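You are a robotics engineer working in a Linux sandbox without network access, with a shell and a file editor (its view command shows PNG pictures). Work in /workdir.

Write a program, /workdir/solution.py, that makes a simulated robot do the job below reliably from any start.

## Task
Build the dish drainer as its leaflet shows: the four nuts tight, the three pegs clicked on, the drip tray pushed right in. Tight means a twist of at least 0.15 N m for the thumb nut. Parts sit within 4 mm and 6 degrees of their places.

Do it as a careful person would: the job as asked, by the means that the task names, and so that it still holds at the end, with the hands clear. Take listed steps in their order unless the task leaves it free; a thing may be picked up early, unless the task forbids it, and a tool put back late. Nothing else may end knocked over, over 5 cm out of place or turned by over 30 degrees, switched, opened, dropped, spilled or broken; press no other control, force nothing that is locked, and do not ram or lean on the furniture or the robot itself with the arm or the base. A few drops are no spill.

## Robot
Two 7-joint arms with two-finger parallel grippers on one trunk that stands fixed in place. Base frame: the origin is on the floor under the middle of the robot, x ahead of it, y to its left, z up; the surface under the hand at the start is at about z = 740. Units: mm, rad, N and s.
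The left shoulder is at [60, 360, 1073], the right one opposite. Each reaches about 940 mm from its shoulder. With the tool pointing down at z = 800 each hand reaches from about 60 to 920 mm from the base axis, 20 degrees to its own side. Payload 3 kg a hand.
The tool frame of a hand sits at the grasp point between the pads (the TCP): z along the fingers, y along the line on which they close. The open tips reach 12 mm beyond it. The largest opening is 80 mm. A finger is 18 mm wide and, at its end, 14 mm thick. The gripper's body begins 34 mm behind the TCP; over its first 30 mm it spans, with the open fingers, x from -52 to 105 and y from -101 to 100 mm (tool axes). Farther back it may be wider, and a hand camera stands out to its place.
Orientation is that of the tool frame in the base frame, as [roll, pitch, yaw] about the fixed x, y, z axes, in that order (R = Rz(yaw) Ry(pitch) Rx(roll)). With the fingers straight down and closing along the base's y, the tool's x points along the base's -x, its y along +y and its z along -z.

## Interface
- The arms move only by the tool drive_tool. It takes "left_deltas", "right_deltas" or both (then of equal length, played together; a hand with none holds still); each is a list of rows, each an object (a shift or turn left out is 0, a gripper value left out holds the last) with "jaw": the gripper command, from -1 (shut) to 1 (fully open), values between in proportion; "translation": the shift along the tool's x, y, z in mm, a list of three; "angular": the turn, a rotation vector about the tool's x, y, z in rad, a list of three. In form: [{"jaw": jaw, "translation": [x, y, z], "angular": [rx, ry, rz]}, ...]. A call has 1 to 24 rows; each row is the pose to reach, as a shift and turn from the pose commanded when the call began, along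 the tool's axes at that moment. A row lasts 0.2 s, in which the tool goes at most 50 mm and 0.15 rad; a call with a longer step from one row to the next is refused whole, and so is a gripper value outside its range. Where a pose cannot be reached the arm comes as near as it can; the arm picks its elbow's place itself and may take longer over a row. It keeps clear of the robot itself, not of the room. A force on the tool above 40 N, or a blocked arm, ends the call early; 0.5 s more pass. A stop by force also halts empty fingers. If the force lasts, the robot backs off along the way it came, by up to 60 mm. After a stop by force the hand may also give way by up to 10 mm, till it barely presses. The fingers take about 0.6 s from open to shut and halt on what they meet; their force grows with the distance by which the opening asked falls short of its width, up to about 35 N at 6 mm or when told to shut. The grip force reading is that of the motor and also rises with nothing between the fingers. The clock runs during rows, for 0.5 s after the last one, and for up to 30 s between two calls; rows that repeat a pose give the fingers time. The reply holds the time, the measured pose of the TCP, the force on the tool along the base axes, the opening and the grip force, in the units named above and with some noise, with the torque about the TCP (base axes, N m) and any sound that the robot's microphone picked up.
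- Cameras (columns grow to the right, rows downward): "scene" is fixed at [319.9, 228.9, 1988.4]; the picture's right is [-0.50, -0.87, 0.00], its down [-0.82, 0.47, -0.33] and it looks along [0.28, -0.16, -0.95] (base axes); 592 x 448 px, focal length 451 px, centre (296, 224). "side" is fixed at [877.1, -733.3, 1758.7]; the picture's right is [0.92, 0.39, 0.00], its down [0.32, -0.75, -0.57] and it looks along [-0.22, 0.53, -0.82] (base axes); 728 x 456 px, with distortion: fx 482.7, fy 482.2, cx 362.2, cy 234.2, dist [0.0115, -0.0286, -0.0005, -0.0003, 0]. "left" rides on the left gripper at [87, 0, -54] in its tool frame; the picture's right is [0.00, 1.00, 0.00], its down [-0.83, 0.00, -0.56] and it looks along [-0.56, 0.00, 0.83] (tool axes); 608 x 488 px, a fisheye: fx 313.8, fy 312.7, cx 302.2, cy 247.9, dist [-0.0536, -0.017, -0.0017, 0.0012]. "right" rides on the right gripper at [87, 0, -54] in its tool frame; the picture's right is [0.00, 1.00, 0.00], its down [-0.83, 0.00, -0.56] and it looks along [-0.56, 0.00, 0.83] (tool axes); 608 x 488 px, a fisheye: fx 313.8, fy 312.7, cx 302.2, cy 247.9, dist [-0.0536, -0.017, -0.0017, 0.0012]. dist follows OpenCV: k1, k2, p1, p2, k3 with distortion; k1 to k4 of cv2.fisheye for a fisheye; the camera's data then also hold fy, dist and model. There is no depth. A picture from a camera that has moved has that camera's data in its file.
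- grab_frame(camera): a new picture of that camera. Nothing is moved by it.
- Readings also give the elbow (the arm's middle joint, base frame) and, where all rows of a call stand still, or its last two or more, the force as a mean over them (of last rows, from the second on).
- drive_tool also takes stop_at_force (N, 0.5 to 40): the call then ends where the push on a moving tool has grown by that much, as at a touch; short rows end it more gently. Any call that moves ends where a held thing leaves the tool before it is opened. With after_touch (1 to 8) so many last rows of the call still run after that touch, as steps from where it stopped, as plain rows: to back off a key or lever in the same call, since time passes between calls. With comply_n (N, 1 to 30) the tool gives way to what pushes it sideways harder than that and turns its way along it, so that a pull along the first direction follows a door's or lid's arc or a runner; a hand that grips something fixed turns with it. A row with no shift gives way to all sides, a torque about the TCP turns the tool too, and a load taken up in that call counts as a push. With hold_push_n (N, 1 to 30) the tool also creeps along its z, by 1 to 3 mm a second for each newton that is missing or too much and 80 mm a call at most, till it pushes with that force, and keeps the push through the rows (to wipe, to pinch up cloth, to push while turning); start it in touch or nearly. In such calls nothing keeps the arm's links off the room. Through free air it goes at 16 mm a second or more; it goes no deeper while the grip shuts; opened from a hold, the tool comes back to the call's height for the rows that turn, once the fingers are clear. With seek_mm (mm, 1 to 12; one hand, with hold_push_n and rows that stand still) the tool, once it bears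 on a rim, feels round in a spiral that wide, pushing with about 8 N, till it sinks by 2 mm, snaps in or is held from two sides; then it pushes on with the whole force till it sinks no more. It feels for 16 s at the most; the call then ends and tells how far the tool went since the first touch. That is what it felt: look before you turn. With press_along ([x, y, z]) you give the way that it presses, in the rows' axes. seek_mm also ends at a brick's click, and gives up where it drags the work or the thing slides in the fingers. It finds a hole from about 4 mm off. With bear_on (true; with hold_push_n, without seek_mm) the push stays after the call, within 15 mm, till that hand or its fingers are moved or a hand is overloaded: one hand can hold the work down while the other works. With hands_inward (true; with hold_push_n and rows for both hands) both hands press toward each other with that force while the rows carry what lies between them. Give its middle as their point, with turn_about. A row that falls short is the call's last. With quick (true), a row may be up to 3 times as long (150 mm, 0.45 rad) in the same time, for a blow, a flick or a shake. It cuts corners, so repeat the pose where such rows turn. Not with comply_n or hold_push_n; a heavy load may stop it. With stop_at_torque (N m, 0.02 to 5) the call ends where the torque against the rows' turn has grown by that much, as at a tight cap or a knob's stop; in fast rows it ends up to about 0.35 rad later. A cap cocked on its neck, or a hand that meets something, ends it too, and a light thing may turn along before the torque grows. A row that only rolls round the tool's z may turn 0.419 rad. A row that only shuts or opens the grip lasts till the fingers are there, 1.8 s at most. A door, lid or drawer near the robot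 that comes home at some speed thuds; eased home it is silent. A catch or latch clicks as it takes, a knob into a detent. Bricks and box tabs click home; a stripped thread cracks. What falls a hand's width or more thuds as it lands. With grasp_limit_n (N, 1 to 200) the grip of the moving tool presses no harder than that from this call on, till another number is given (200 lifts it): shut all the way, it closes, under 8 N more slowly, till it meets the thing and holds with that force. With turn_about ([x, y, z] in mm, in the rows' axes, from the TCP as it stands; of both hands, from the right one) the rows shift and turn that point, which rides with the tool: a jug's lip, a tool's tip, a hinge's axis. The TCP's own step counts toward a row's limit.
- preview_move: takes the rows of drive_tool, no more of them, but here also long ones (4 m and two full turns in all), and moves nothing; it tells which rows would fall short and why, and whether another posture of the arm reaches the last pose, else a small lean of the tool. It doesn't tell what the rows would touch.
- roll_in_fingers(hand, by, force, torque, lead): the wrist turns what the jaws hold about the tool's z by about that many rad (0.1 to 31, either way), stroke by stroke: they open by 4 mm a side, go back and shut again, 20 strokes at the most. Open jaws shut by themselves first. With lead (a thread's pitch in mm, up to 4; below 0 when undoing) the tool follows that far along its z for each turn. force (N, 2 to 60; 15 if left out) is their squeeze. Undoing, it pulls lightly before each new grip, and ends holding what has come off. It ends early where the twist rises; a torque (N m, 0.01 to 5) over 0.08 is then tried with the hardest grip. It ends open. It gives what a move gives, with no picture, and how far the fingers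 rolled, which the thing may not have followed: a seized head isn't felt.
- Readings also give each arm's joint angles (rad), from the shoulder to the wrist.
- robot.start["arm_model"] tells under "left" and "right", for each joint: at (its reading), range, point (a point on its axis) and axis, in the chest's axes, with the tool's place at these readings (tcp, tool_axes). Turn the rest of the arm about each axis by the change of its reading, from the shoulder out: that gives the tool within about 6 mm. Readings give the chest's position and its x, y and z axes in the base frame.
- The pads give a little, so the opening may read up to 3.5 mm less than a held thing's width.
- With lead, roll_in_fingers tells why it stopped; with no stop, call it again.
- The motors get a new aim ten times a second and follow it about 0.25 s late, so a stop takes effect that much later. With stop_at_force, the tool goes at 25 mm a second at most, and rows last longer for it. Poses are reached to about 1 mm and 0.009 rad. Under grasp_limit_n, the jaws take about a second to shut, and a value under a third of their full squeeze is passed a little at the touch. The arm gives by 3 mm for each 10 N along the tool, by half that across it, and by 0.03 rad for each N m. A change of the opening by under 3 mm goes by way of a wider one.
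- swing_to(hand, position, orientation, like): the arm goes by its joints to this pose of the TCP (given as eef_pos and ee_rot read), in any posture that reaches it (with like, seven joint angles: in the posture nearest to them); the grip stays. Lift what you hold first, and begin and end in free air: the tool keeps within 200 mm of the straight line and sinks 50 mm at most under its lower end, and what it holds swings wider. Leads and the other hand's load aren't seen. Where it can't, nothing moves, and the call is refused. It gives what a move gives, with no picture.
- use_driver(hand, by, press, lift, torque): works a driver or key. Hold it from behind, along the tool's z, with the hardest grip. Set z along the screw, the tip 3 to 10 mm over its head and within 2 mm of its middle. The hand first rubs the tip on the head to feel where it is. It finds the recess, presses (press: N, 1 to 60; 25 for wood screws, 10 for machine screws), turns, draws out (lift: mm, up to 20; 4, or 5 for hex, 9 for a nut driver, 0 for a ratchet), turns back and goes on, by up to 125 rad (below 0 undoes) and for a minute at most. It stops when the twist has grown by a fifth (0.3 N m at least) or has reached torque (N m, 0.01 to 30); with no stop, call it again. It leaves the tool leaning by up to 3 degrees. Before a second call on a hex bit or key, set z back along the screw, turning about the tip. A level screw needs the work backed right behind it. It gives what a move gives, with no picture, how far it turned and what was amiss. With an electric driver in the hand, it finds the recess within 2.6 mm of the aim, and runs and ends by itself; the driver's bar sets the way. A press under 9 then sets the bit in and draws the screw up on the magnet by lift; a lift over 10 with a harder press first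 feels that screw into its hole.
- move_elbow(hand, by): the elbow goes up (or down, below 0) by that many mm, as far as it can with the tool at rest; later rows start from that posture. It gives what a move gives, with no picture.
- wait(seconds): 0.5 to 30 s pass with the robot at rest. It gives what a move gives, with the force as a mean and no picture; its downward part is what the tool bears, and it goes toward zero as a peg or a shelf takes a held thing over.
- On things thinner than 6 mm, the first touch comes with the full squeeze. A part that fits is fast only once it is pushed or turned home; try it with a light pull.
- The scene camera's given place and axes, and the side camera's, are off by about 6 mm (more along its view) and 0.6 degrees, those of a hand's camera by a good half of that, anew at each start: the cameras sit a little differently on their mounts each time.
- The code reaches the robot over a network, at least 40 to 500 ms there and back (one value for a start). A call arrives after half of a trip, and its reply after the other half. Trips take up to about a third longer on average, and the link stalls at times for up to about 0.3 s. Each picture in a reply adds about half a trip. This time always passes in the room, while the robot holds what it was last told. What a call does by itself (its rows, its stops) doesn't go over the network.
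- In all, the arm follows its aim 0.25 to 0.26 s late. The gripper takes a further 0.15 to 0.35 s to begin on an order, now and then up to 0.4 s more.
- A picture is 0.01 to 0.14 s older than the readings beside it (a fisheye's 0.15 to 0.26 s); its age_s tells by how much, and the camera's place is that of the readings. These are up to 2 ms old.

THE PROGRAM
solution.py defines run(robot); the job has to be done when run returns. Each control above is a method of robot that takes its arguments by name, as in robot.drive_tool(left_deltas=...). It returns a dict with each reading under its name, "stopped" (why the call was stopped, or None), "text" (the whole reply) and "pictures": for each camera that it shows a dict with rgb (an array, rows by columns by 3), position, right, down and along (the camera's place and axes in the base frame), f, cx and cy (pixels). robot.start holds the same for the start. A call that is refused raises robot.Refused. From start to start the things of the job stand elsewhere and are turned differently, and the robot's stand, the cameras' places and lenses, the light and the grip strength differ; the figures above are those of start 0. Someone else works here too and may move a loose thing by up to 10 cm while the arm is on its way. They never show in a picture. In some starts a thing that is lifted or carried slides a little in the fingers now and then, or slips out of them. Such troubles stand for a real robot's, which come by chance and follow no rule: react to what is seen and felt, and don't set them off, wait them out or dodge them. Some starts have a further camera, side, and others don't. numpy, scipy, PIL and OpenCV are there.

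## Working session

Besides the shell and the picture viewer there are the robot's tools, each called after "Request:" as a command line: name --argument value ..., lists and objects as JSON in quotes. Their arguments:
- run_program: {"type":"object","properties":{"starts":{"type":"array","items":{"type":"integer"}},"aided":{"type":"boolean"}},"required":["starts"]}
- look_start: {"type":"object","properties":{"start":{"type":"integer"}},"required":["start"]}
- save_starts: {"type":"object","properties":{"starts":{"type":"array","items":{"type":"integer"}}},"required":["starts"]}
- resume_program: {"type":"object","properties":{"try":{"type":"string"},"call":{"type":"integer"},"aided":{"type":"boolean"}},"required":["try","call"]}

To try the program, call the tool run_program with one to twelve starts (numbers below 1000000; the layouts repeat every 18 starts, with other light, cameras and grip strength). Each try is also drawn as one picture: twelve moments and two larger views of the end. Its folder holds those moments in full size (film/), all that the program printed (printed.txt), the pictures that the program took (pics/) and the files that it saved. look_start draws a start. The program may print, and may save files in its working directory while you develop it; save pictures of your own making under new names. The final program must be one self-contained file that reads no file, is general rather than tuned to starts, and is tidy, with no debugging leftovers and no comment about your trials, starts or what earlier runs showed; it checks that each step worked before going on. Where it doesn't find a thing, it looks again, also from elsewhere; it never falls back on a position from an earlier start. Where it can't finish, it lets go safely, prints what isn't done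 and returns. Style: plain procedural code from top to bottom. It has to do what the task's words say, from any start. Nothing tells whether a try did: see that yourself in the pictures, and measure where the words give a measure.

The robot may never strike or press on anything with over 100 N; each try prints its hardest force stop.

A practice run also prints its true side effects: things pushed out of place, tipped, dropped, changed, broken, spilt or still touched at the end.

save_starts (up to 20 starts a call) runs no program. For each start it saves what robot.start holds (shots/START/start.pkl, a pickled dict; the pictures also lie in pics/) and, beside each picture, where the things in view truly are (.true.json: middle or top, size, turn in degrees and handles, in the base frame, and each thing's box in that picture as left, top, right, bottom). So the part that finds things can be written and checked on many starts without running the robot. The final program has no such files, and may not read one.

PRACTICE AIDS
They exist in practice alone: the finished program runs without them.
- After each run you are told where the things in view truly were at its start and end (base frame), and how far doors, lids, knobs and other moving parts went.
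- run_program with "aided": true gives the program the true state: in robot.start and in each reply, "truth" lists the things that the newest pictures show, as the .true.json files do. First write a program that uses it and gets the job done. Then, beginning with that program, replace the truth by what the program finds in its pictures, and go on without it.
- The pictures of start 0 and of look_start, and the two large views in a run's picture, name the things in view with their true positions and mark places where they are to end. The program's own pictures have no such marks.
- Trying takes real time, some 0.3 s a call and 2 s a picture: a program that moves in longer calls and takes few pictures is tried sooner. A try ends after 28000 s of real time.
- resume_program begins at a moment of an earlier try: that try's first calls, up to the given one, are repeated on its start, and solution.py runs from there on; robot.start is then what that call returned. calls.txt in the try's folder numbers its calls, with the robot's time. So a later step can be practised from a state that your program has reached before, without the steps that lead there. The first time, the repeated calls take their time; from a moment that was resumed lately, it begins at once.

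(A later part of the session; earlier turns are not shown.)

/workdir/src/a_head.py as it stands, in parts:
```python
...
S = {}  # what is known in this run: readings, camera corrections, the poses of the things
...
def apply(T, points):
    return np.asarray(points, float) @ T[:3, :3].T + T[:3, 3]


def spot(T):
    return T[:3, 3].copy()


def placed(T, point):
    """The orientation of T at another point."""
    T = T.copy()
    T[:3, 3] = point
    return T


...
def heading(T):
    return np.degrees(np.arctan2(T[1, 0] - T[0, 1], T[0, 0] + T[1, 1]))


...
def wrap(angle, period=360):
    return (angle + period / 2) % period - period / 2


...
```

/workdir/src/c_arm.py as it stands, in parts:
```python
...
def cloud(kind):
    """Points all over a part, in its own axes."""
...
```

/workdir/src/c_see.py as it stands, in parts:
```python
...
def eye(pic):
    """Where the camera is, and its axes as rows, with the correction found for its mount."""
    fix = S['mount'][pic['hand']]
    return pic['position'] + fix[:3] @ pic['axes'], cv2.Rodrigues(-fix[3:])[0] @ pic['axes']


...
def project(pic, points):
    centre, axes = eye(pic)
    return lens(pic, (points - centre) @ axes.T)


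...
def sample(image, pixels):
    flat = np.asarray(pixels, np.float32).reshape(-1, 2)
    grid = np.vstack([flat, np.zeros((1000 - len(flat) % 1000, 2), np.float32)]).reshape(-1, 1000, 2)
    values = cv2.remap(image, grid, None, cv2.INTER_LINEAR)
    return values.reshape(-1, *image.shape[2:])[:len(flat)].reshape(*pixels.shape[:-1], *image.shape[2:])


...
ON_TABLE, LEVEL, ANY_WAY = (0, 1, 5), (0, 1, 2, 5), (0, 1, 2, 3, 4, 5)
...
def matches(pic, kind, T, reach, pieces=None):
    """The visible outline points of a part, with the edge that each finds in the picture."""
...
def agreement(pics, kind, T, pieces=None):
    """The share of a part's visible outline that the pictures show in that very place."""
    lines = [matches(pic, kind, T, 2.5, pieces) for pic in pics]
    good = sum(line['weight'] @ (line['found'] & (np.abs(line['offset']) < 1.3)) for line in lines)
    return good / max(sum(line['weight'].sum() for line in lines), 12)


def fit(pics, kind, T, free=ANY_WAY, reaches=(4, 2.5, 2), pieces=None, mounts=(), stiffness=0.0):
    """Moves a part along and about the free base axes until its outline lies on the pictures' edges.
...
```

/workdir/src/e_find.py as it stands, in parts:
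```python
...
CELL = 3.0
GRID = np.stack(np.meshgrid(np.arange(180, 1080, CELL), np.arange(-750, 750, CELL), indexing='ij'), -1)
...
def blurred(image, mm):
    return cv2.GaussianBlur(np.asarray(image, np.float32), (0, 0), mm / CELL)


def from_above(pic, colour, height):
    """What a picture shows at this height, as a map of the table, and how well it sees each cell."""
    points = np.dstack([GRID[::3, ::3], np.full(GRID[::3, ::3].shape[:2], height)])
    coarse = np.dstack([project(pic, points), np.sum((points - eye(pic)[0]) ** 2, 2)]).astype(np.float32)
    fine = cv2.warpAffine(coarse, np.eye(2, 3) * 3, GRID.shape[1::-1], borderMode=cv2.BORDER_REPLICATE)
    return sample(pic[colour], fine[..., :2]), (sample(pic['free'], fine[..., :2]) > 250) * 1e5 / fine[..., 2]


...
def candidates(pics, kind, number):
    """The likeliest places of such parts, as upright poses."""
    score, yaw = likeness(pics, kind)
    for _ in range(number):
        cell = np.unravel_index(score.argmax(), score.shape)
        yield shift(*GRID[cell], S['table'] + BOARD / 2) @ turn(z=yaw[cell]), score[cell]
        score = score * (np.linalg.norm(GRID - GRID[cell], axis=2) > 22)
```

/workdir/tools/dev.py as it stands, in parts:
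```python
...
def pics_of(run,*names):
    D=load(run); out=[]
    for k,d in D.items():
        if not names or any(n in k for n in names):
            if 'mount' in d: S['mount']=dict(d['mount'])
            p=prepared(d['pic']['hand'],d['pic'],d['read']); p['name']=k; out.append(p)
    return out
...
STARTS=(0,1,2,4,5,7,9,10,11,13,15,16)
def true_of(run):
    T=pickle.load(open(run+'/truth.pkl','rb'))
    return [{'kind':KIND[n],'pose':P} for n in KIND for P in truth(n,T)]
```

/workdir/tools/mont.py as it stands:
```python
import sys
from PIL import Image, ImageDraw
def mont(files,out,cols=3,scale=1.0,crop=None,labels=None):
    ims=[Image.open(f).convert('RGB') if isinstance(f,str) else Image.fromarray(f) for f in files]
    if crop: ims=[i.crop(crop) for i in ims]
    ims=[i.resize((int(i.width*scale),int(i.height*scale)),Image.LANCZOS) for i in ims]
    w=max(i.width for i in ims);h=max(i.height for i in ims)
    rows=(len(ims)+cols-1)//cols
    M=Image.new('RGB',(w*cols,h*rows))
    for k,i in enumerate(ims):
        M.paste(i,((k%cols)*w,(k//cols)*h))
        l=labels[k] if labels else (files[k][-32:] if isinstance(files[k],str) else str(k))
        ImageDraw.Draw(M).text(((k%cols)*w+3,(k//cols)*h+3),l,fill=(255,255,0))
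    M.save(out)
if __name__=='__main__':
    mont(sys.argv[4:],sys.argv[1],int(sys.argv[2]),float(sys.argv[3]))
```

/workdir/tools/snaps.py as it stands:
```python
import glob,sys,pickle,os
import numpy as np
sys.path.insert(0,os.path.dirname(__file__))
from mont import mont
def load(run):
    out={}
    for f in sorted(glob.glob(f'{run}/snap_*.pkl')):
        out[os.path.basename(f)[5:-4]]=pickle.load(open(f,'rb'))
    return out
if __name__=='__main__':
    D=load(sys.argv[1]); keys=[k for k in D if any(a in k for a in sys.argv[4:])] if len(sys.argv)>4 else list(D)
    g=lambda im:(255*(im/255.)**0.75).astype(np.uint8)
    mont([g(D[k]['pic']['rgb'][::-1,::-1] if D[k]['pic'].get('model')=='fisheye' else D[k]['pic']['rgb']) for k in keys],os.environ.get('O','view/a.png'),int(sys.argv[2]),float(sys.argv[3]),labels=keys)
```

View /workdir/view/a.png

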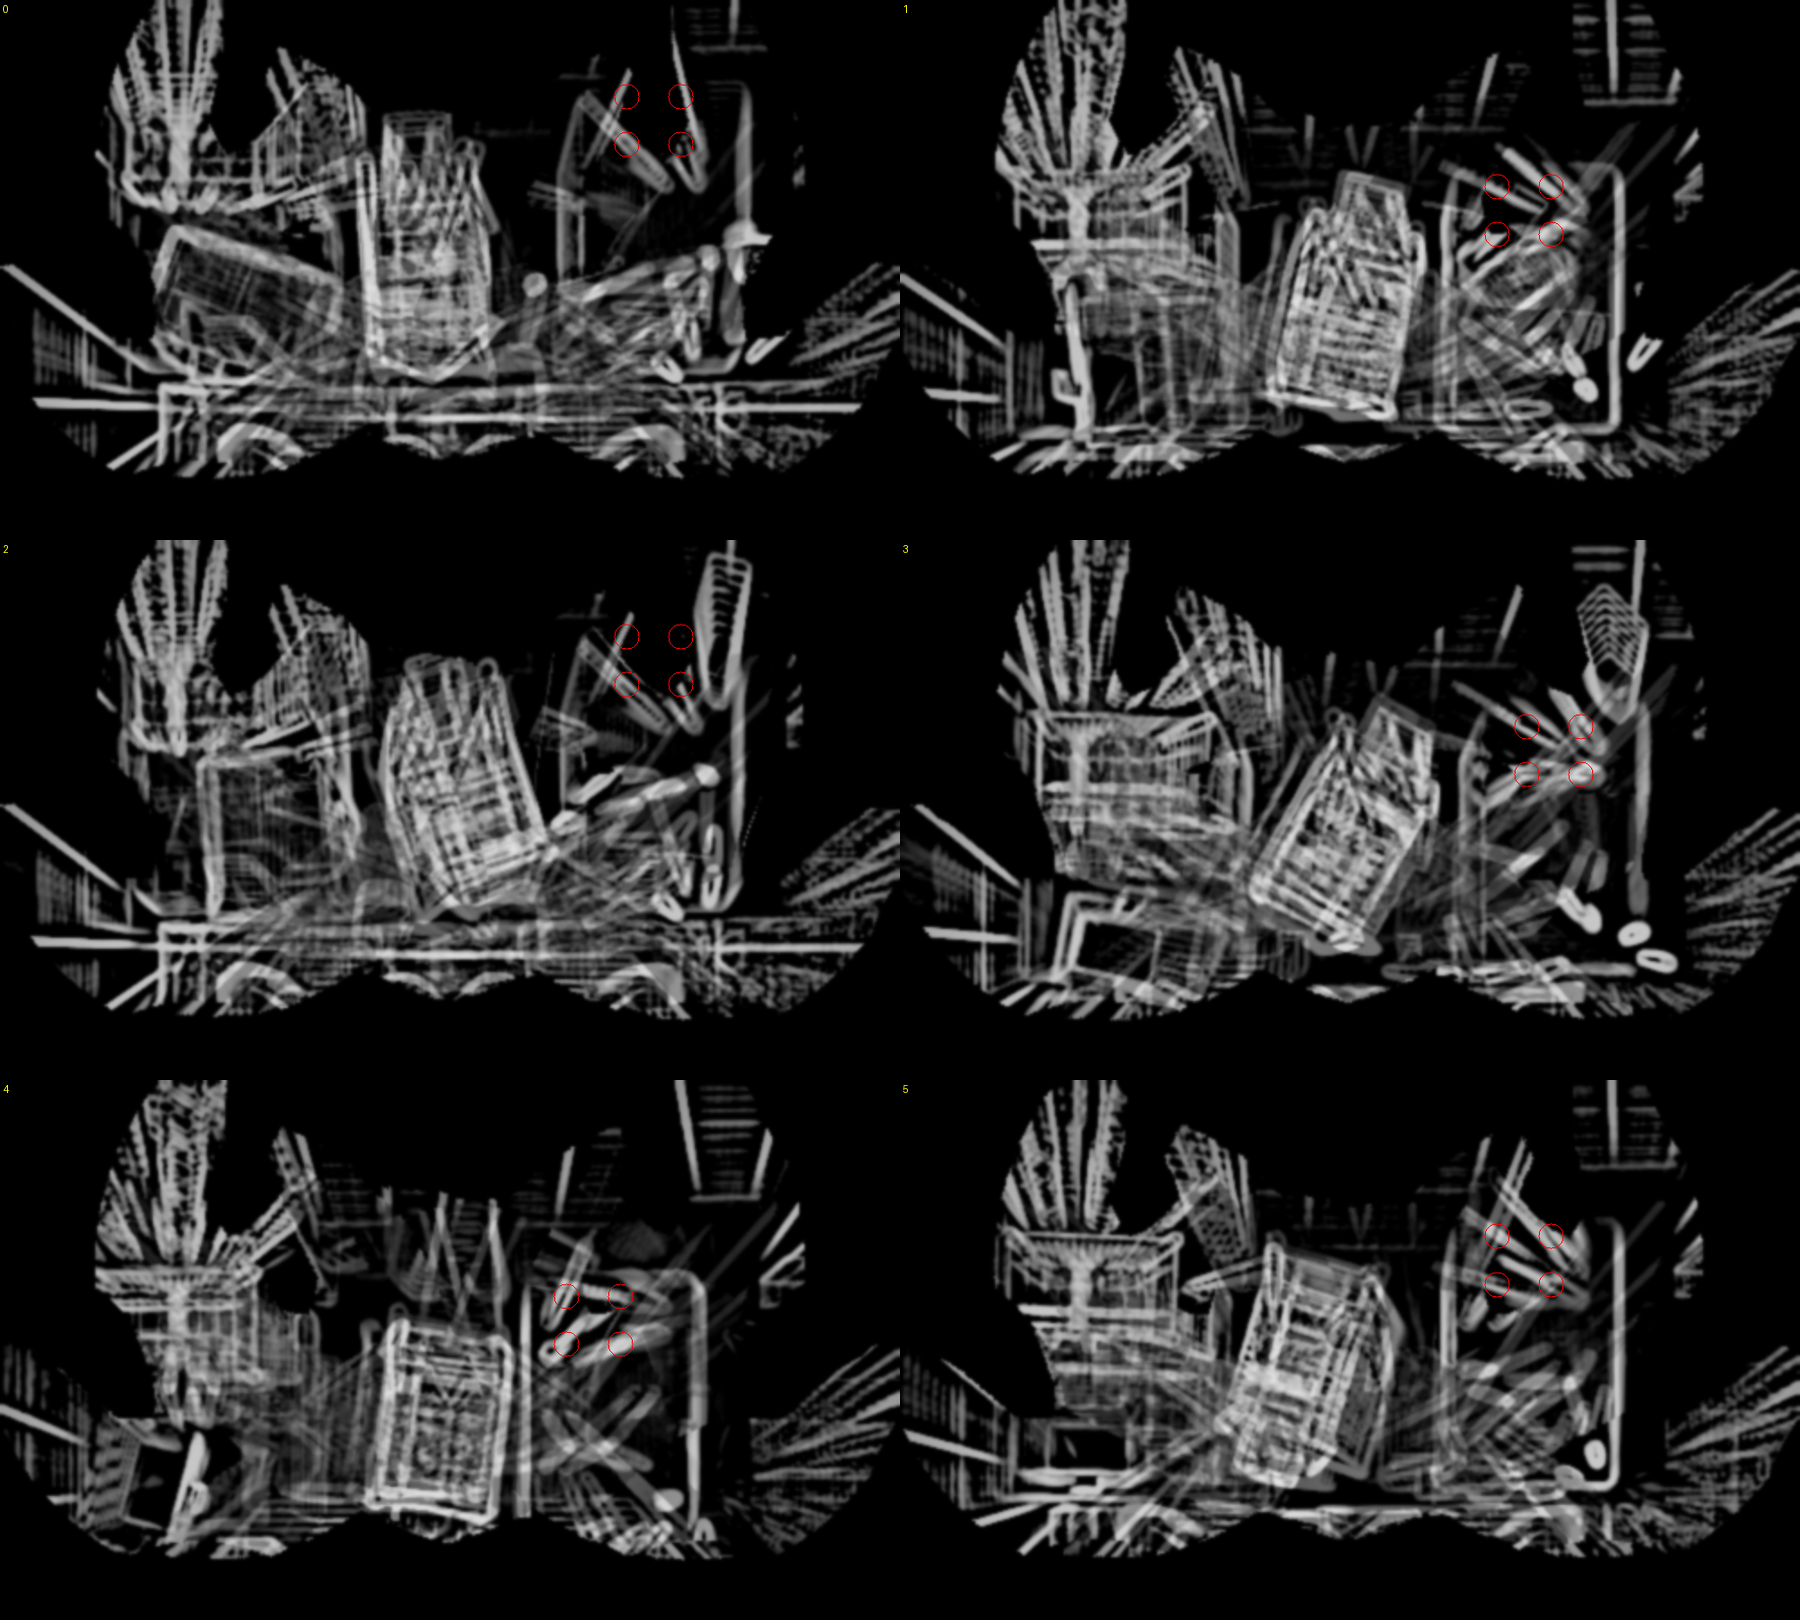

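```bash
cd /workdir && cat > /tmp/t2.py <<'E'
import sys; sys.path.insert(0,'/workdir/tools')
from dev import *
S['calibrated']=set()
ims=[]
for s in STARTS:
    run=f'runs/020_start{s}'; pics=pics_of(run,'survey'); TT=true_of(run)
    S['neutral']={h:np.median(np.concatenate([p['blue'][p['free']>0] for p in pics if p['hand']==h])) for h in (L,R)}
    lay=[from_above(p,'dark',758) for p in pics]; w=np.array([b for a,b in lay])
    im=(np.array([np.log(1.02-a) for a,b in lay])*-w).sum(0)/(w.sum(0)+1e-6)
    lay=[from_above(p,'blue',748) for p in pics]; w=np.array([b for a,b in lay])
    tan=(np.array([a-S['neutral'][p['hand']] for (a,b),p in zip(lay,pics)])*w).sum(0)/(w.sum(0)+1e-6)<-0.2
    sc=(blurred(im,6)-blurred(im,16))*cv2.erode(tan.astype(np.uint8),np.ones((9,9)))
    for t in TT:
        if t['kind']!='post':
            P=apply(t['pose'],cloud(t['kind']))[:,:2]; m=np.zeros(sc.shape,np.uint8); cv2.fillConvexPoly(m,cv2.convexHull(((P-GRID[0,0])/CELL)[:,::-1].astype(np.int32)),1)
            sc*=cv2.dilate(m,np.ones((11,11)))==0
    v=np.dstack([np.clip(sc*1500+tan*40,0,255).astype(np.uint8)]*3)
    tr=[t['pose'] for t in TT if t['kind']=='post']; out=[]
    for _ in range(8):
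        c=np.unravel_index(sc.argmax(),sc.shape); d=min(np.linalg.norm(GRID[c]-spot(P)[:2]) for P in tr); out.append('%s%.3f(%.0f)'%('*' if d<15 else ' ',sc[c],d)); sc=sc*(np.linalg.norm(GRID-GRID[c],axis=2)>22)
    print(s,*out)
    ims.append(v[::-1,::-1])
mont(ims,'view/a.png',3,1.2)
E
python3 /tmp/t2.py
```

```text
0 *0.290(14)  0.275(26)  0.208(857)  0.193(17)  0.159(922)  0.147(17)  0.144(17)  0.136(18)
1  0.445(825)  0.328(924) *0.206(15)  0.203(17)  0.201(18) *0.165(14)  0.147(36)  0.113(16)
2  0.273(28) *0.236(14)  0.169(17)  0.164(930)  0.158(18)  0.157(17)  0.152(926) *0.149(14)
4  0.705(494)  0.393(501)  0.322(952)  0.304(846)  0.269(964) *0.218(14)  0.203(980)  0.202(17)
5  0.224(838)  0.215(831) *0.212(12) *0.206(13)  0.196(21)  0.191(17)  0.185(834)  0.183(947)
7  0.698(572)  0.460(593)  0.239(15)  0.224(833)  0.217(15)  0.209(832)  0.192(15)  0.169(18)
9  0.279(943) *0.219(14) *0.188(9) *0.187(5)  0.149(17) *0.149(10)  0.145(21)  0.120(19)
10  0.868(859)  0.220(15)  0.200(15) *0.197(13) *0.157(13) *0.149(13)  0.138(19)  0.127(19)
11  0.480(963)  0.310(851)  0.165(838)  0.160(21)  0.160(964) *0.160(10)  0.157(938)  0.149(16)
13  0.233(15)  0.221(16)  0.211(913) *0.206(12)  0.195(16) *0.160(13)  0.146(15)  0.144(17)
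15  0.633(679)  0.511(851)  0.408(699) *0.211(11) *0.172(11)  0.169(925)  0.161(23) *0.147(13)
16  0.740(506)  0.381(259)  0.309(963)  0.207(18)  0.205(513)  0.201(847)  0.201(18)  0.200(959)
```

View /workdir/view/a.png

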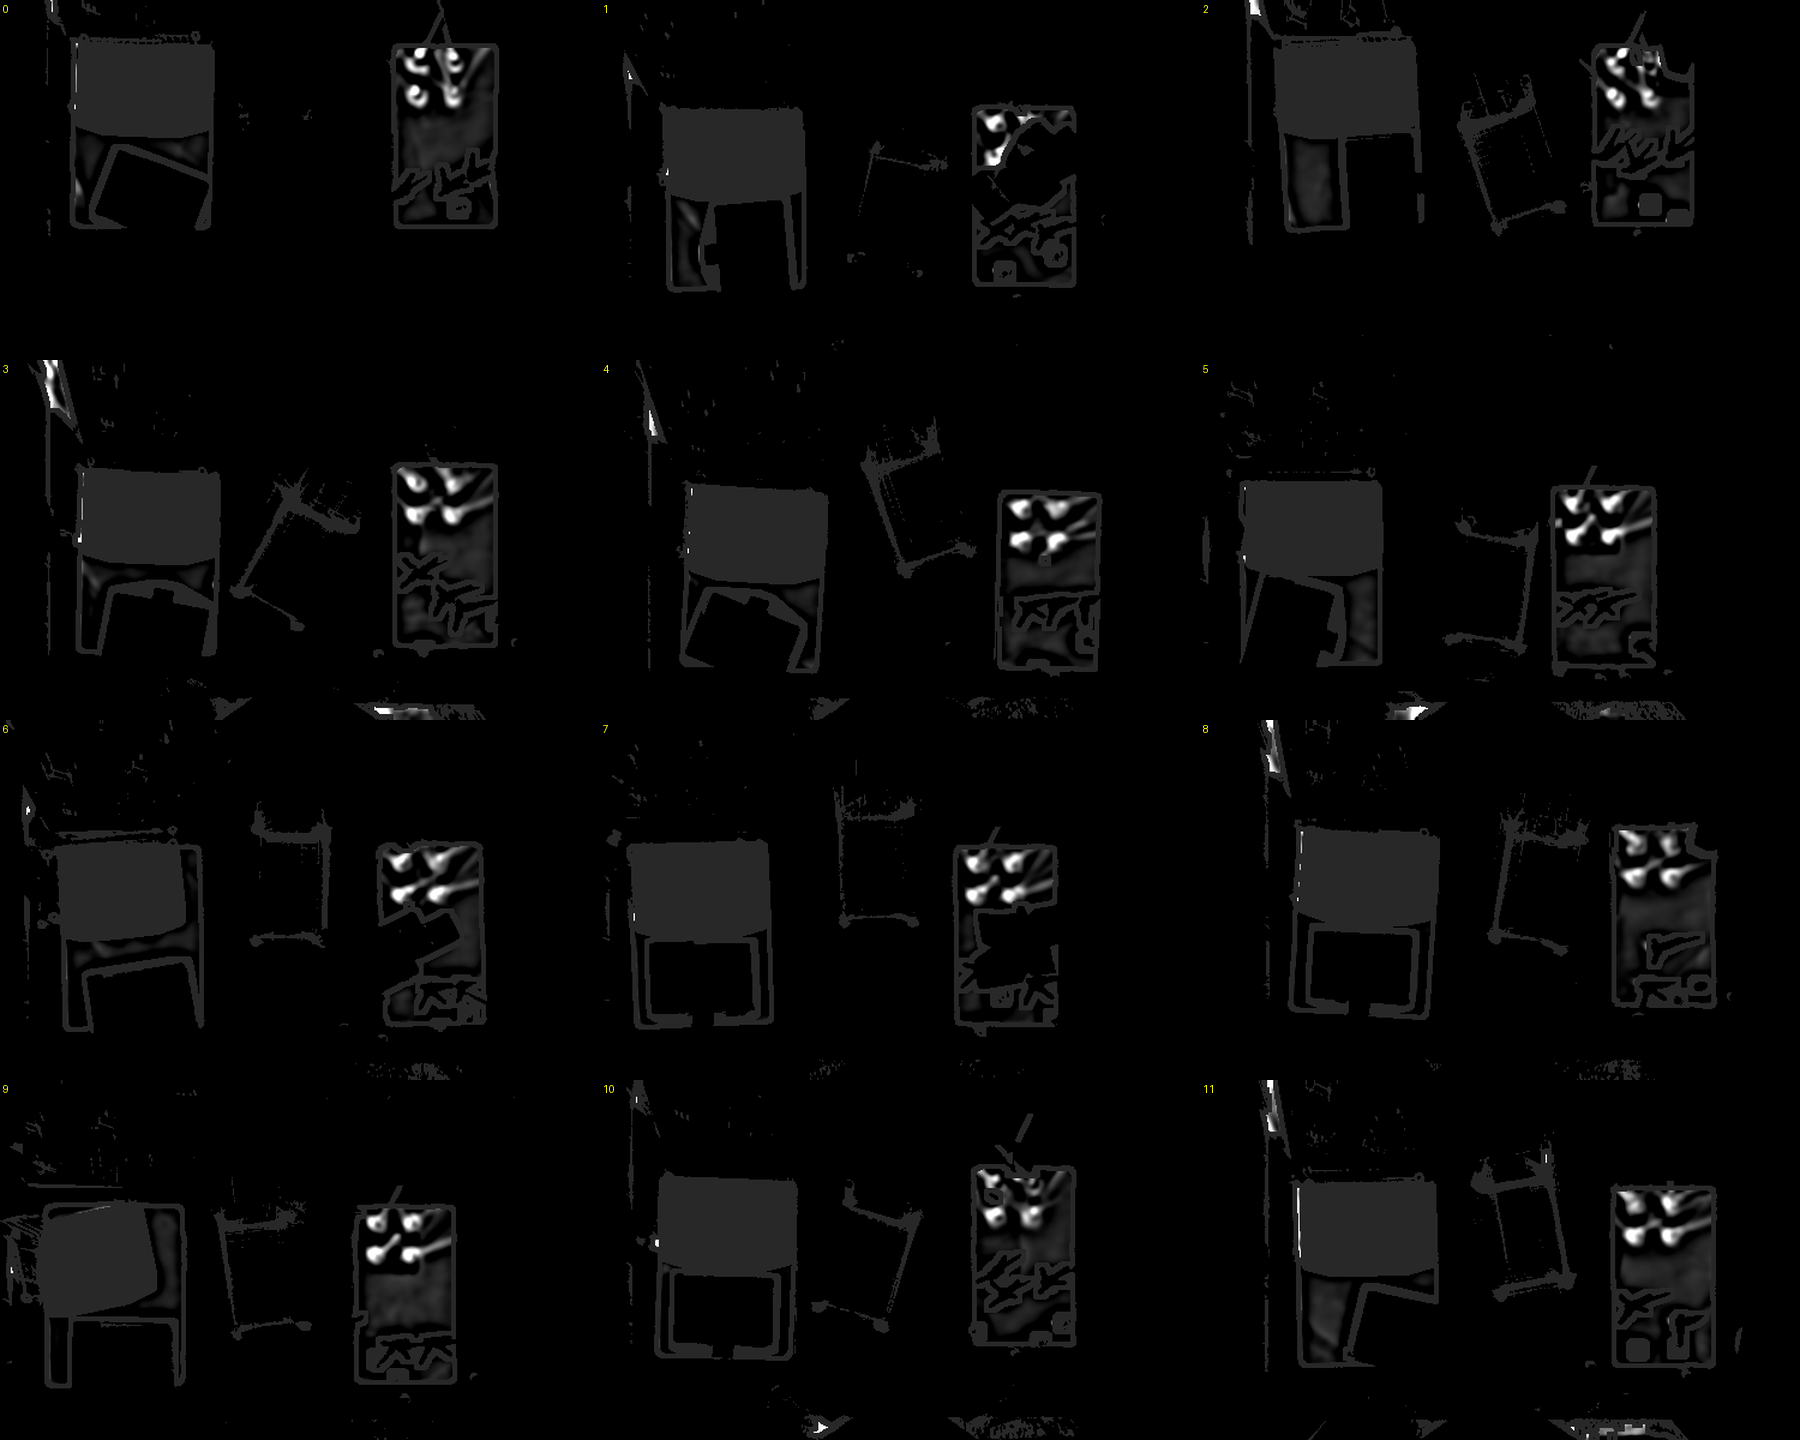

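```bash
cd /workdir && cat > /tmp/t3.py <<'E'
import sys; sys.path.insert(0,'/workdir/tools')
from dev import *
out={}
for s in STARTS:
    S['calibrated']=set(); S['table']=740.
    run=f'runs/020_start{s}'; pics=pics_of(run,'survey','calib'); TT=true_of(run); t0=time.time()
    sv=[p for p in pics if 'survey' in p['name']]
    T=next(candidates(sv,'frame',1))[0]; T[2,3]=740
    t1=time.time()
    def near(pics,T): return [p for p in pics if sample(p['free'],project(p,apply(T,[[0,0,50]])))[0]>0]
    use=near(pics,T)
    T=fit(use,'frame',T,ON_TABLE,(12,8),[0,1,2,3,4,5,9,10])
    T=fit(use,'frame',T,LEVEL,(10,6),[0,1,2,3,4,5,9,10],(L,R))
    T=fit(use,'frame',T,LEVEL,(4,3,2,2),None,(L,R))
    tr=[t['pose'] for t in TT if t['kind']=='frame'][0]
    print(s,len(use),'%.0fs %.0fs'%(t1-t0,time.time()-t1),(spot(T)-spot(tr)).round(1),'%.2f'%wrap(heading(T)-heading(tr)),[round(agreement([p],'frame',T),2) for p in use],*[(S['mount'][h]*[1,1,1,1e3,1e3,1e3]).round(1) for h in (L,R)])
    T2=fit(use,'frame',placed(T,[*spot(T)[:2],740]),ON_TABLE,(3,2,2),None,(L,R))
    print('      fixed z',(spot(T2)-spot(tr)).round(1),*[(S['mount'][h]*[1,1,1,1e3,1e3,1e3]).round(1) for h in (L,R)])
    out[s]=(dict(S['mount']),T2)
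pickle.dump(out,open('tools/mounts.pkl','wb'))
E
python3 /tmp/t3.py
```

```text
0 11 3s 2s [-0.2 -0.6  0.5] 0.05 [np.float64(0.98), np.float64(0.99), np.float64(0.98), np.float64(0.98), np.float64(0.99), np.float64(0.98), np.float64(0.99), np.float64(0.99), np.float64(0.99), np.float64(0.99), np.float64(0.99)] [ 3.3 -0.   0.5 -6.5 -1.5  3.6] [ 1.7 -0.7  5.4 -6.8 -1.   3. ]
      fixed z [-0.1 -0.7  0. ] [ 3.3 -0.1  0.9 -6.1 -1.5  3.5] [ 1.7 -0.7  5.9 -6.  -0.8  3.1]
1 12 3s 2s [-0.4  0.7  0.6] 0.06 [np.float64(0.95), np.float64(0.99), np.float64(1.0), np.float64(0.98), np.float64(0.98), np.float64(0.99), np.float64(0.98), np.float64(0.99), np.float64(0.99), np.float64(0.99), np.float64(0.99), np.float64(0.99)] [ -0.4  -2.4  -5.2 -10.4   0.1  -2.7] [-0.8  1.9 -2.6 -0.5  2.6  5.4]
      fixed z [-0.4  0.7 -0. ] [-0.4 -2.4 -4.7 -9.2  0.2 -3.2] [-0.9  2.  -2.   0.5  2.8  5.1]
2 11 3s 2s [0.4 0.1 0.6] 0.35 [np.float64(1.0), np.float64(0.98), np.float64(0.99), np.float64(0.99), np.float64(0.98), np.float64(0.99), np.float64(0.99), np.float64(0.99), np.float64(0.99), np.float64(1.0), np.float64(0.99)] [ 4.5  1.2 -3.1 -0.6 -1.4  4.9] [-6.  -3.8 -7.1 -0.4  1.7 -2.5]
      fixed z [0.5 0.1 0. ] [ 4.5  1.3 -2.6  0.4 -1.5  4.7] [-6.  -3.9 -6.6  0.1  1.6 -2.4]
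4 10 3s 2s [ 0.2 -0.2  0.6] -0.09 [np.float64(0.99), np.float64(0.99), np.float64(0.99), np.float64(0.98), np.float64(0.97), np.float64(0.98), np.float64(0.99), np.float64(0.99), np.float64(0.99), np.float64(0.99)] [ 0.1  1.2 -2.1 -1.6  0.5  0.1] [-1.7 -2.4  7.5 -4.1  8.8 -1.2]
      fixed z [ 0.2 -0.1 -0. ] [ 0.   1.4 -1.7 -0.1  0.7 -0.2] [-1.7 -2.3  8.  -3.1  8.8 -1.4]
5 12 3s 2s [ 0.3 -0.   0.8] -0.00 [np.float64(0.98), np.float64(0.93), np.float64(0.99), np.float64(0.98), np.float64(0.99), np.float64(0.98), np.float64(0.98), np.float64(0.92), np.float64(0.99), np.float64(0.99), np.float64(0.99), np.float64(0.98)] [ 0.6 -3.8 -3.8  0.8 -2.3 -0.4] [-0.6  2.2 -4.5 -0.6 -2.1  1.9]
      fixed z [ 0.4 -0.   0. ] [ 0.6 -3.8 -3.   1.7 -2.4 -0.3] [-0.6  2.  -3.8 -0.  -2.1  2.2]
7 12 3s 2s [-1.   0.5  0.7] 0.30 [np.float64(0.96), np.float64(0.97), np.float64(0.94), np.float64(0.97), np.float64(0.98), np.float64(0.95), np.float64(0.99), np.float64(0.97), np.float64(0.98), np.float64(0.94), np.float64(0.96), np.float64(0.98)] [-1.1 -4.1  2.7 -6.6 -3.1  1.8] [ 0.7  3.   1.6 -4.3  0.6  3.4]
      fixed z [-1.   0.5  0. ] [-1.1 -3.9  3.2 -5.  -3.1  1.9] [ 0.6  3.5  2.3 -1.9  0.8  3.3]
9 12 3s 2s [0.8 0.3 1.1] -0.08 [np.float64(0.96), np.float64(0.95), np.float64(0.98), np.float64(0.98), np.float64(0.98), np.float64(0.95), np.float64(0.98), np.float64(0.98), np.float64(0.98), np.float64(0.98), np.float64(0.98), np.float64(0.96)] [-1.3 -0.1  3.8 -2.9  4.6 -2.2] [-0.3  1.4  0.  -7.7  8.9  0.8]
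      fixed z [0.9 0.3 0. ] [-1.3 -0.1  4.8 -1.5  4.3 -2.3] [-0.4  1.4  1.1 -6.3  9.2  0.8]
10 12 3s 1s [0.8 0.3 0.8] -0.14 [np.float64(0.98), np.float64(0.98), np.float64(0.98), np.float64(0.99), np.float64(0.99), np.float64(0.99), np.float64(0.99), np.float64(0.99), np.float64(0.99), np.float64(0.99), np.float64(0.97), np.float64(0.99)] [-3.5 -4.3 -1.3 -1.9  2.  -2.7] [ 2.5  0.5 -0.5 -1.2  1.6  3.2]
      fixed z [0.9 0.4 0. ] [-3.6 -4.6 -0.6 -1.5  2.2 -3.1] [ 2.5  0.3  0.1 -0.6  1.3  3.3]
11 11 3s 1s [ 1.1 -0.1  1.2] -0.01 [np.float64(0.97), np.float64(0.98), np.float64(0.98), np.float64(0.98), np.float64(0.98), np.float64(0.99), np.float64(0.99), np.float64(0.99), np.float64(0.99), np.float64(0.99), np.float64(0.99)] [0.3 3.1 1.9 0.7 2.8 4. ] [-1.5  3.9 -1.1 -6.5  3.6  4.2]
      fixed z [ 1.2 -0.2  0. ] [0.3 3.  2.9 2.3 2.6 3.8] [-1.4  3.7 -0.  -5.5  3.3  4.6]
13 12 2s 1s [ 0.  -0.3  0.2] 0.07 [np.float64(0.94), np.float64(0.98), np.float64(0.97), np.float64(0.98), np.float64(0.99), np.float64(0.99), np.float64(0.98), np.float64(0.98), np.float64(0.99), np.float64(0.99), np.float64(0.97), np.float64(0.99)] [ 2.4 -2.9  1.1 -3.1  3.   0.6] [-0.8 -4.4 -8.3 -2.5 -1.   0.1]
      fixed z [ 0.  -0.3  0. ] [ 2.5 -2.9  1.3 -3.   3.   0.5] [-0.8 -4.4 -8.1 -2.3 -0.8  0. ]
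15 11 2s 2s [0.4 0.7 0.8] 0.41 [np.float64(1.0), np.float64(0.99), np.float64(0.98), np.float64(0.98), np.float64(0.97), np.float64(0.99), np.float64(0.97), np.float64(0.99), np.float64(0.99), np.float64(0.99), np.float64(0.98)] [ 0.5 -1.8 -8.2 -3.1  0.7 -0.7] [-0.5  1.2 -3.  -5.1 -2.5  0.1]
      fixed z [0.5 0.7 0. ] [ 0.5 -1.9 -7.5 -2.2  0.6 -1.2] [-0.4  1.3 -2.2 -4.1 -2.4 -0.1]
16 11 2s 1s [-0.1  0.1  0.1] 0.41 [np.float64(0.99), np.float64(0.97), np.float64(0.98), np.float64(0.97), np.float64(0.96), np.float64(0.94), np.float64(0.99), np.float64(0.98), np.float64(0.99), np.float64(0.97), np.float64(0.94)] [-2.5 -2.3  3.8 -1.9  2.3  1. ] [-0.9  0.8  4.1 -4.4 -4.8  0.7]
      fixed z [-0.1  0.1  0. ] [-2.5 -2.3  3.9 -1.8  2.2  1. ] [-0.9  0.8  4.1 -4.4 -4.8  0.8]
```

```bash
cd /workdir && cat > /tmp/t4.py <<'E'
import sys; sys.path.insert(0,'/workdir/tools')
from dev import *
M=pickle.load(open('tools/mounts.pkl','rb'))
P={s:pics_of(f'runs/020_start{s}','survey','calib') for s in STARTS}
for d,fs in ((0,1),(-0.5,1),(-1,1),(-0.5,1.002),(-0.5,0.998)):
    zs=[];ms=[];rs=[]
    for s in STARTS:
        pics=[dict(p,cx=p['cx']+d,cy=p['cy']+d,f=p['f']*fs,fy=p['fy']*fs) for p in P[s]]
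        S['mount']=dict(M[s][0]); T=fit(pics,'frame',M[s][1],LEVEL,(3,2,2),None,(L,R))
        o=np.concatenate([(lambda m:m['offset'][m['found']])(matches(p,'frame',T,2)) for p in pics])
        zs.append(T[2,3]-740); ms+=[S['mount'][h]*[1,1,1,1e3,1e3,1e3] for h in (L,R)]; rs.append(np.mean(np.abs(o-np.median(o))))
    print(d,fs,np.round(zs,1),'%.2f %.2f'%(np.mean(zs),np.std(zs)),np.mean(ms,0),'%.4f'%np.mean(rs))
E
python3 /tmp/t4.py
```

```text
0 1 [0.5 0.5 0.5 0.5 0.8 0.7 1.1 0.8 1.1 0.3 0.8 0.1] 0.64 0.30 [-0.22 -0.41 -0.78 -2.97  1.01  0.77] 0.2644
-0.5 1 [0.5 0.5 0.4 0.5 0.7 0.7 1.1 0.7 1.1 0.2 0.8 0. ] 0.60 0.30 [-0.18 -0.42 -0.75 -1.27 -0.8   0.61] 0.2678
-1 1 [ 0.4  0.4  0.4  0.4  0.6  0.7  1.   0.6  1.   0.2  0.8 -0. ] 0.55 0.30 [-0.15 -0.43 -0.72  0.41 -2.61  0.45] 0.2747
-0.5 1.002 [0.5 0.4 0.4 0.5 0.7 0.7 1.  0.7 1.1 0.2 0.8 0. ] 0.59 0.30 [-0.19 -0.44 -1.42 -1.37 -0.77  0.61] 0.2709
-0.5 0.998 [0.5 0.5 0.4 0.5 0.7 0.7 1.1 0.7 1.1 0.3 0.8 0. ] 0.61 0.30 [-0.18 -0.4  -0.08 -1.2  -0.8   0.61] 0.2699
```

```bash
cd /workdir && cat >> tools/dev.py <<'E'
def calibrated(s,*names):
    S['calibrated']={L,R}
    run=f'runs/020_start{s}'; pics=pics_of(run,*names); S['mount']=dict(pickle.load(open('tools/mounts.pkl','rb'))[s][0])
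    S['neutral']={h:np.median(np.concatenate([p['blue'][p['free']>0] for p in pics if p['hand']==h] or [[0]])) for h in (L,R)}
    return pics,true_of(run)
E
cat > /tmp/t2.py <<'E'
import sys; sys.path.insert(0,'/workdir/tools')
from dev import *
ims=[]
def upright(pic):
    v,u=np.indices(pic['free'].shape)
    nadir=project(pic,eye(pic)[0]-[0,0,100])
    out=np.dstack([u,v])-nadir; out/=np.linalg.norm(out,axis=2,keepdims=True)+1e-6
    dv,du=np.gradient(cv2.GaussianBlur(pic['any'],(0,0),0.7),axis=(0,1))
    across=np.linalg.norm(du*out[...,1:]-dv*out[...,:1],axis=2); along=np.linalg.norm(du*out[...,:1]+dv*out[...,1:],axis=2)
    return cv2.dilate(np.clip((across-3*along)/0.025,0,1).astype(np.float32),np.ones((3,3)))
for s in STARTS:
    pics,TT=calibrated(s,'survey','calib'); t0=time.time()
    tot=0;W=0
    for p in pics:
        p['up']=upright(p)
        out=GRID-eye(p)[0][:2]; r=np.linalg.norm(out,axis=2,keepdims=True); side=out[...,::-1]*[1,-1]/r*7.2/CELL
        idx=np.dstack(np.indices(GRID.shape[:2])[::-1])
        lay=[from_above(p,'up',744+h) for h in range(40,150,15)]
        w=np.array([b>0 for a,b in lay]); pres=(np.array([a for a,b in lay])*w).sum(0)/(w.sum(0)+1e-6)
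        pres=pres.astype(np.float32)
        pair=np.minimum(sample(pres,idx+side[...,::-1]),sample(pres,idx-side[...,::-1]))
        ww=w.mean(0)*np.clip(r[...,0]/100,0,1)*np.minimum(1,np.max([b for a,b in lay],0))
        tot=tot+ww*(pair-0.4);W=W+ww
    sc=tot/(W+1)
    for t in TT:
        if t['kind']!='post':
            P=apply(t['pose'],cloud(t['kind']))[:,:2]; m=np.zeros(sc.shape,np.uint8); cv2.fillConvexPoly(m,cv2.convexHull(((P-GRID[0,0])/CELL)[:,::-1].astype(np.int32)),1)
            sc[cv2.dilate(m,np.ones((7,7)))>0]=-0.3
    v=np.dstack([np.clip(sc*400+100,0,255).astype(np.uint8)]*3)
    tr=[t['pose'] for t in TT if t['kind']=='post']; out=[]
    for _ in range(8):
        c=np.unravel_index(sc.argmax(),sc.shape); d=min(np.linalg.norm(GRID[c]-spot(P)[:2]) for P in tr); out.append('%s%.3f(%.0f)'%('*' if d<15 else ' ',sc[c],d)); sc=sc*(np.linalg.norm(GRID-GRID[c],axis=2)>22)
    print(s,'%.1f'%(time.time()-t0),*out)
    ims.append(v[::-1,::-1])
mont(ims,'view/a.png',3,1.2)
E
python3 /tmp/t2.py
```

```text
0 2.8 *0.222(12) *0.165(8)  0.161(36)  0.159(19) *0.151(2)  0.131(975)  0.107(36)  0.105(42)
1 2.1 *0.290(1) *0.232(2) *0.215(1) *0.201(2)  0.118(487)  0.116(510)  0.111(538)  0.106(306)
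2 1.9 *0.244(7) *0.213(2)  0.212(30) *0.194(1)  0.172(31)  0.143(54) *0.140(1)  0.131(39)
4 1.8 *0.256(1) *0.235(1) *0.195(1)  0.109(420)  0.103(655)  0.102(379) *0.101(2)  0.099(885)
5 1.8 *0.263(1) *0.242(1) *0.221(0) *0.179(1)  0.108(390)  0.105(301)  0.086(342)  0.085(1051)
7 1.9 *0.313(0) *0.238(0) *0.235(1) *0.222(1)  0.148(566)  0.128(590)  0.113(585)  0.108(445)
9 1.8 *0.248(1) *0.247(2) *0.223(1) *0.201(2)  0.154(330)  0.133(451)  0.120(599)  0.116(358)
10 1.8 *0.278(1) *0.263(0) *0.261(0) *0.245(1)  0.137(466)  0.113(479)  0.110(475)  0.107(494)
11 1.8 *0.256(1) *0.210(3) *0.209(2) *0.197(1)  0.106(1101)  0.105(1072)  0.098(515)  0.098(957)
13 1.8 *0.260(1) *0.250(3) *0.207(1) *0.196(0)  0.154(568)  0.122(460)  0.115(482)  0.107(470)
15 1.8 *0.227(2) *0.196(8) *0.171(2)  0.107(569)  0.098(592) *0.093(2)  0.090(458)  0.090(474)
16 1.9 *0.265(3) *0.201(2) *0.182(2) *0.157(1)  0.144(909)  0.130(951)  0.106(965)  0.105(1115)
```

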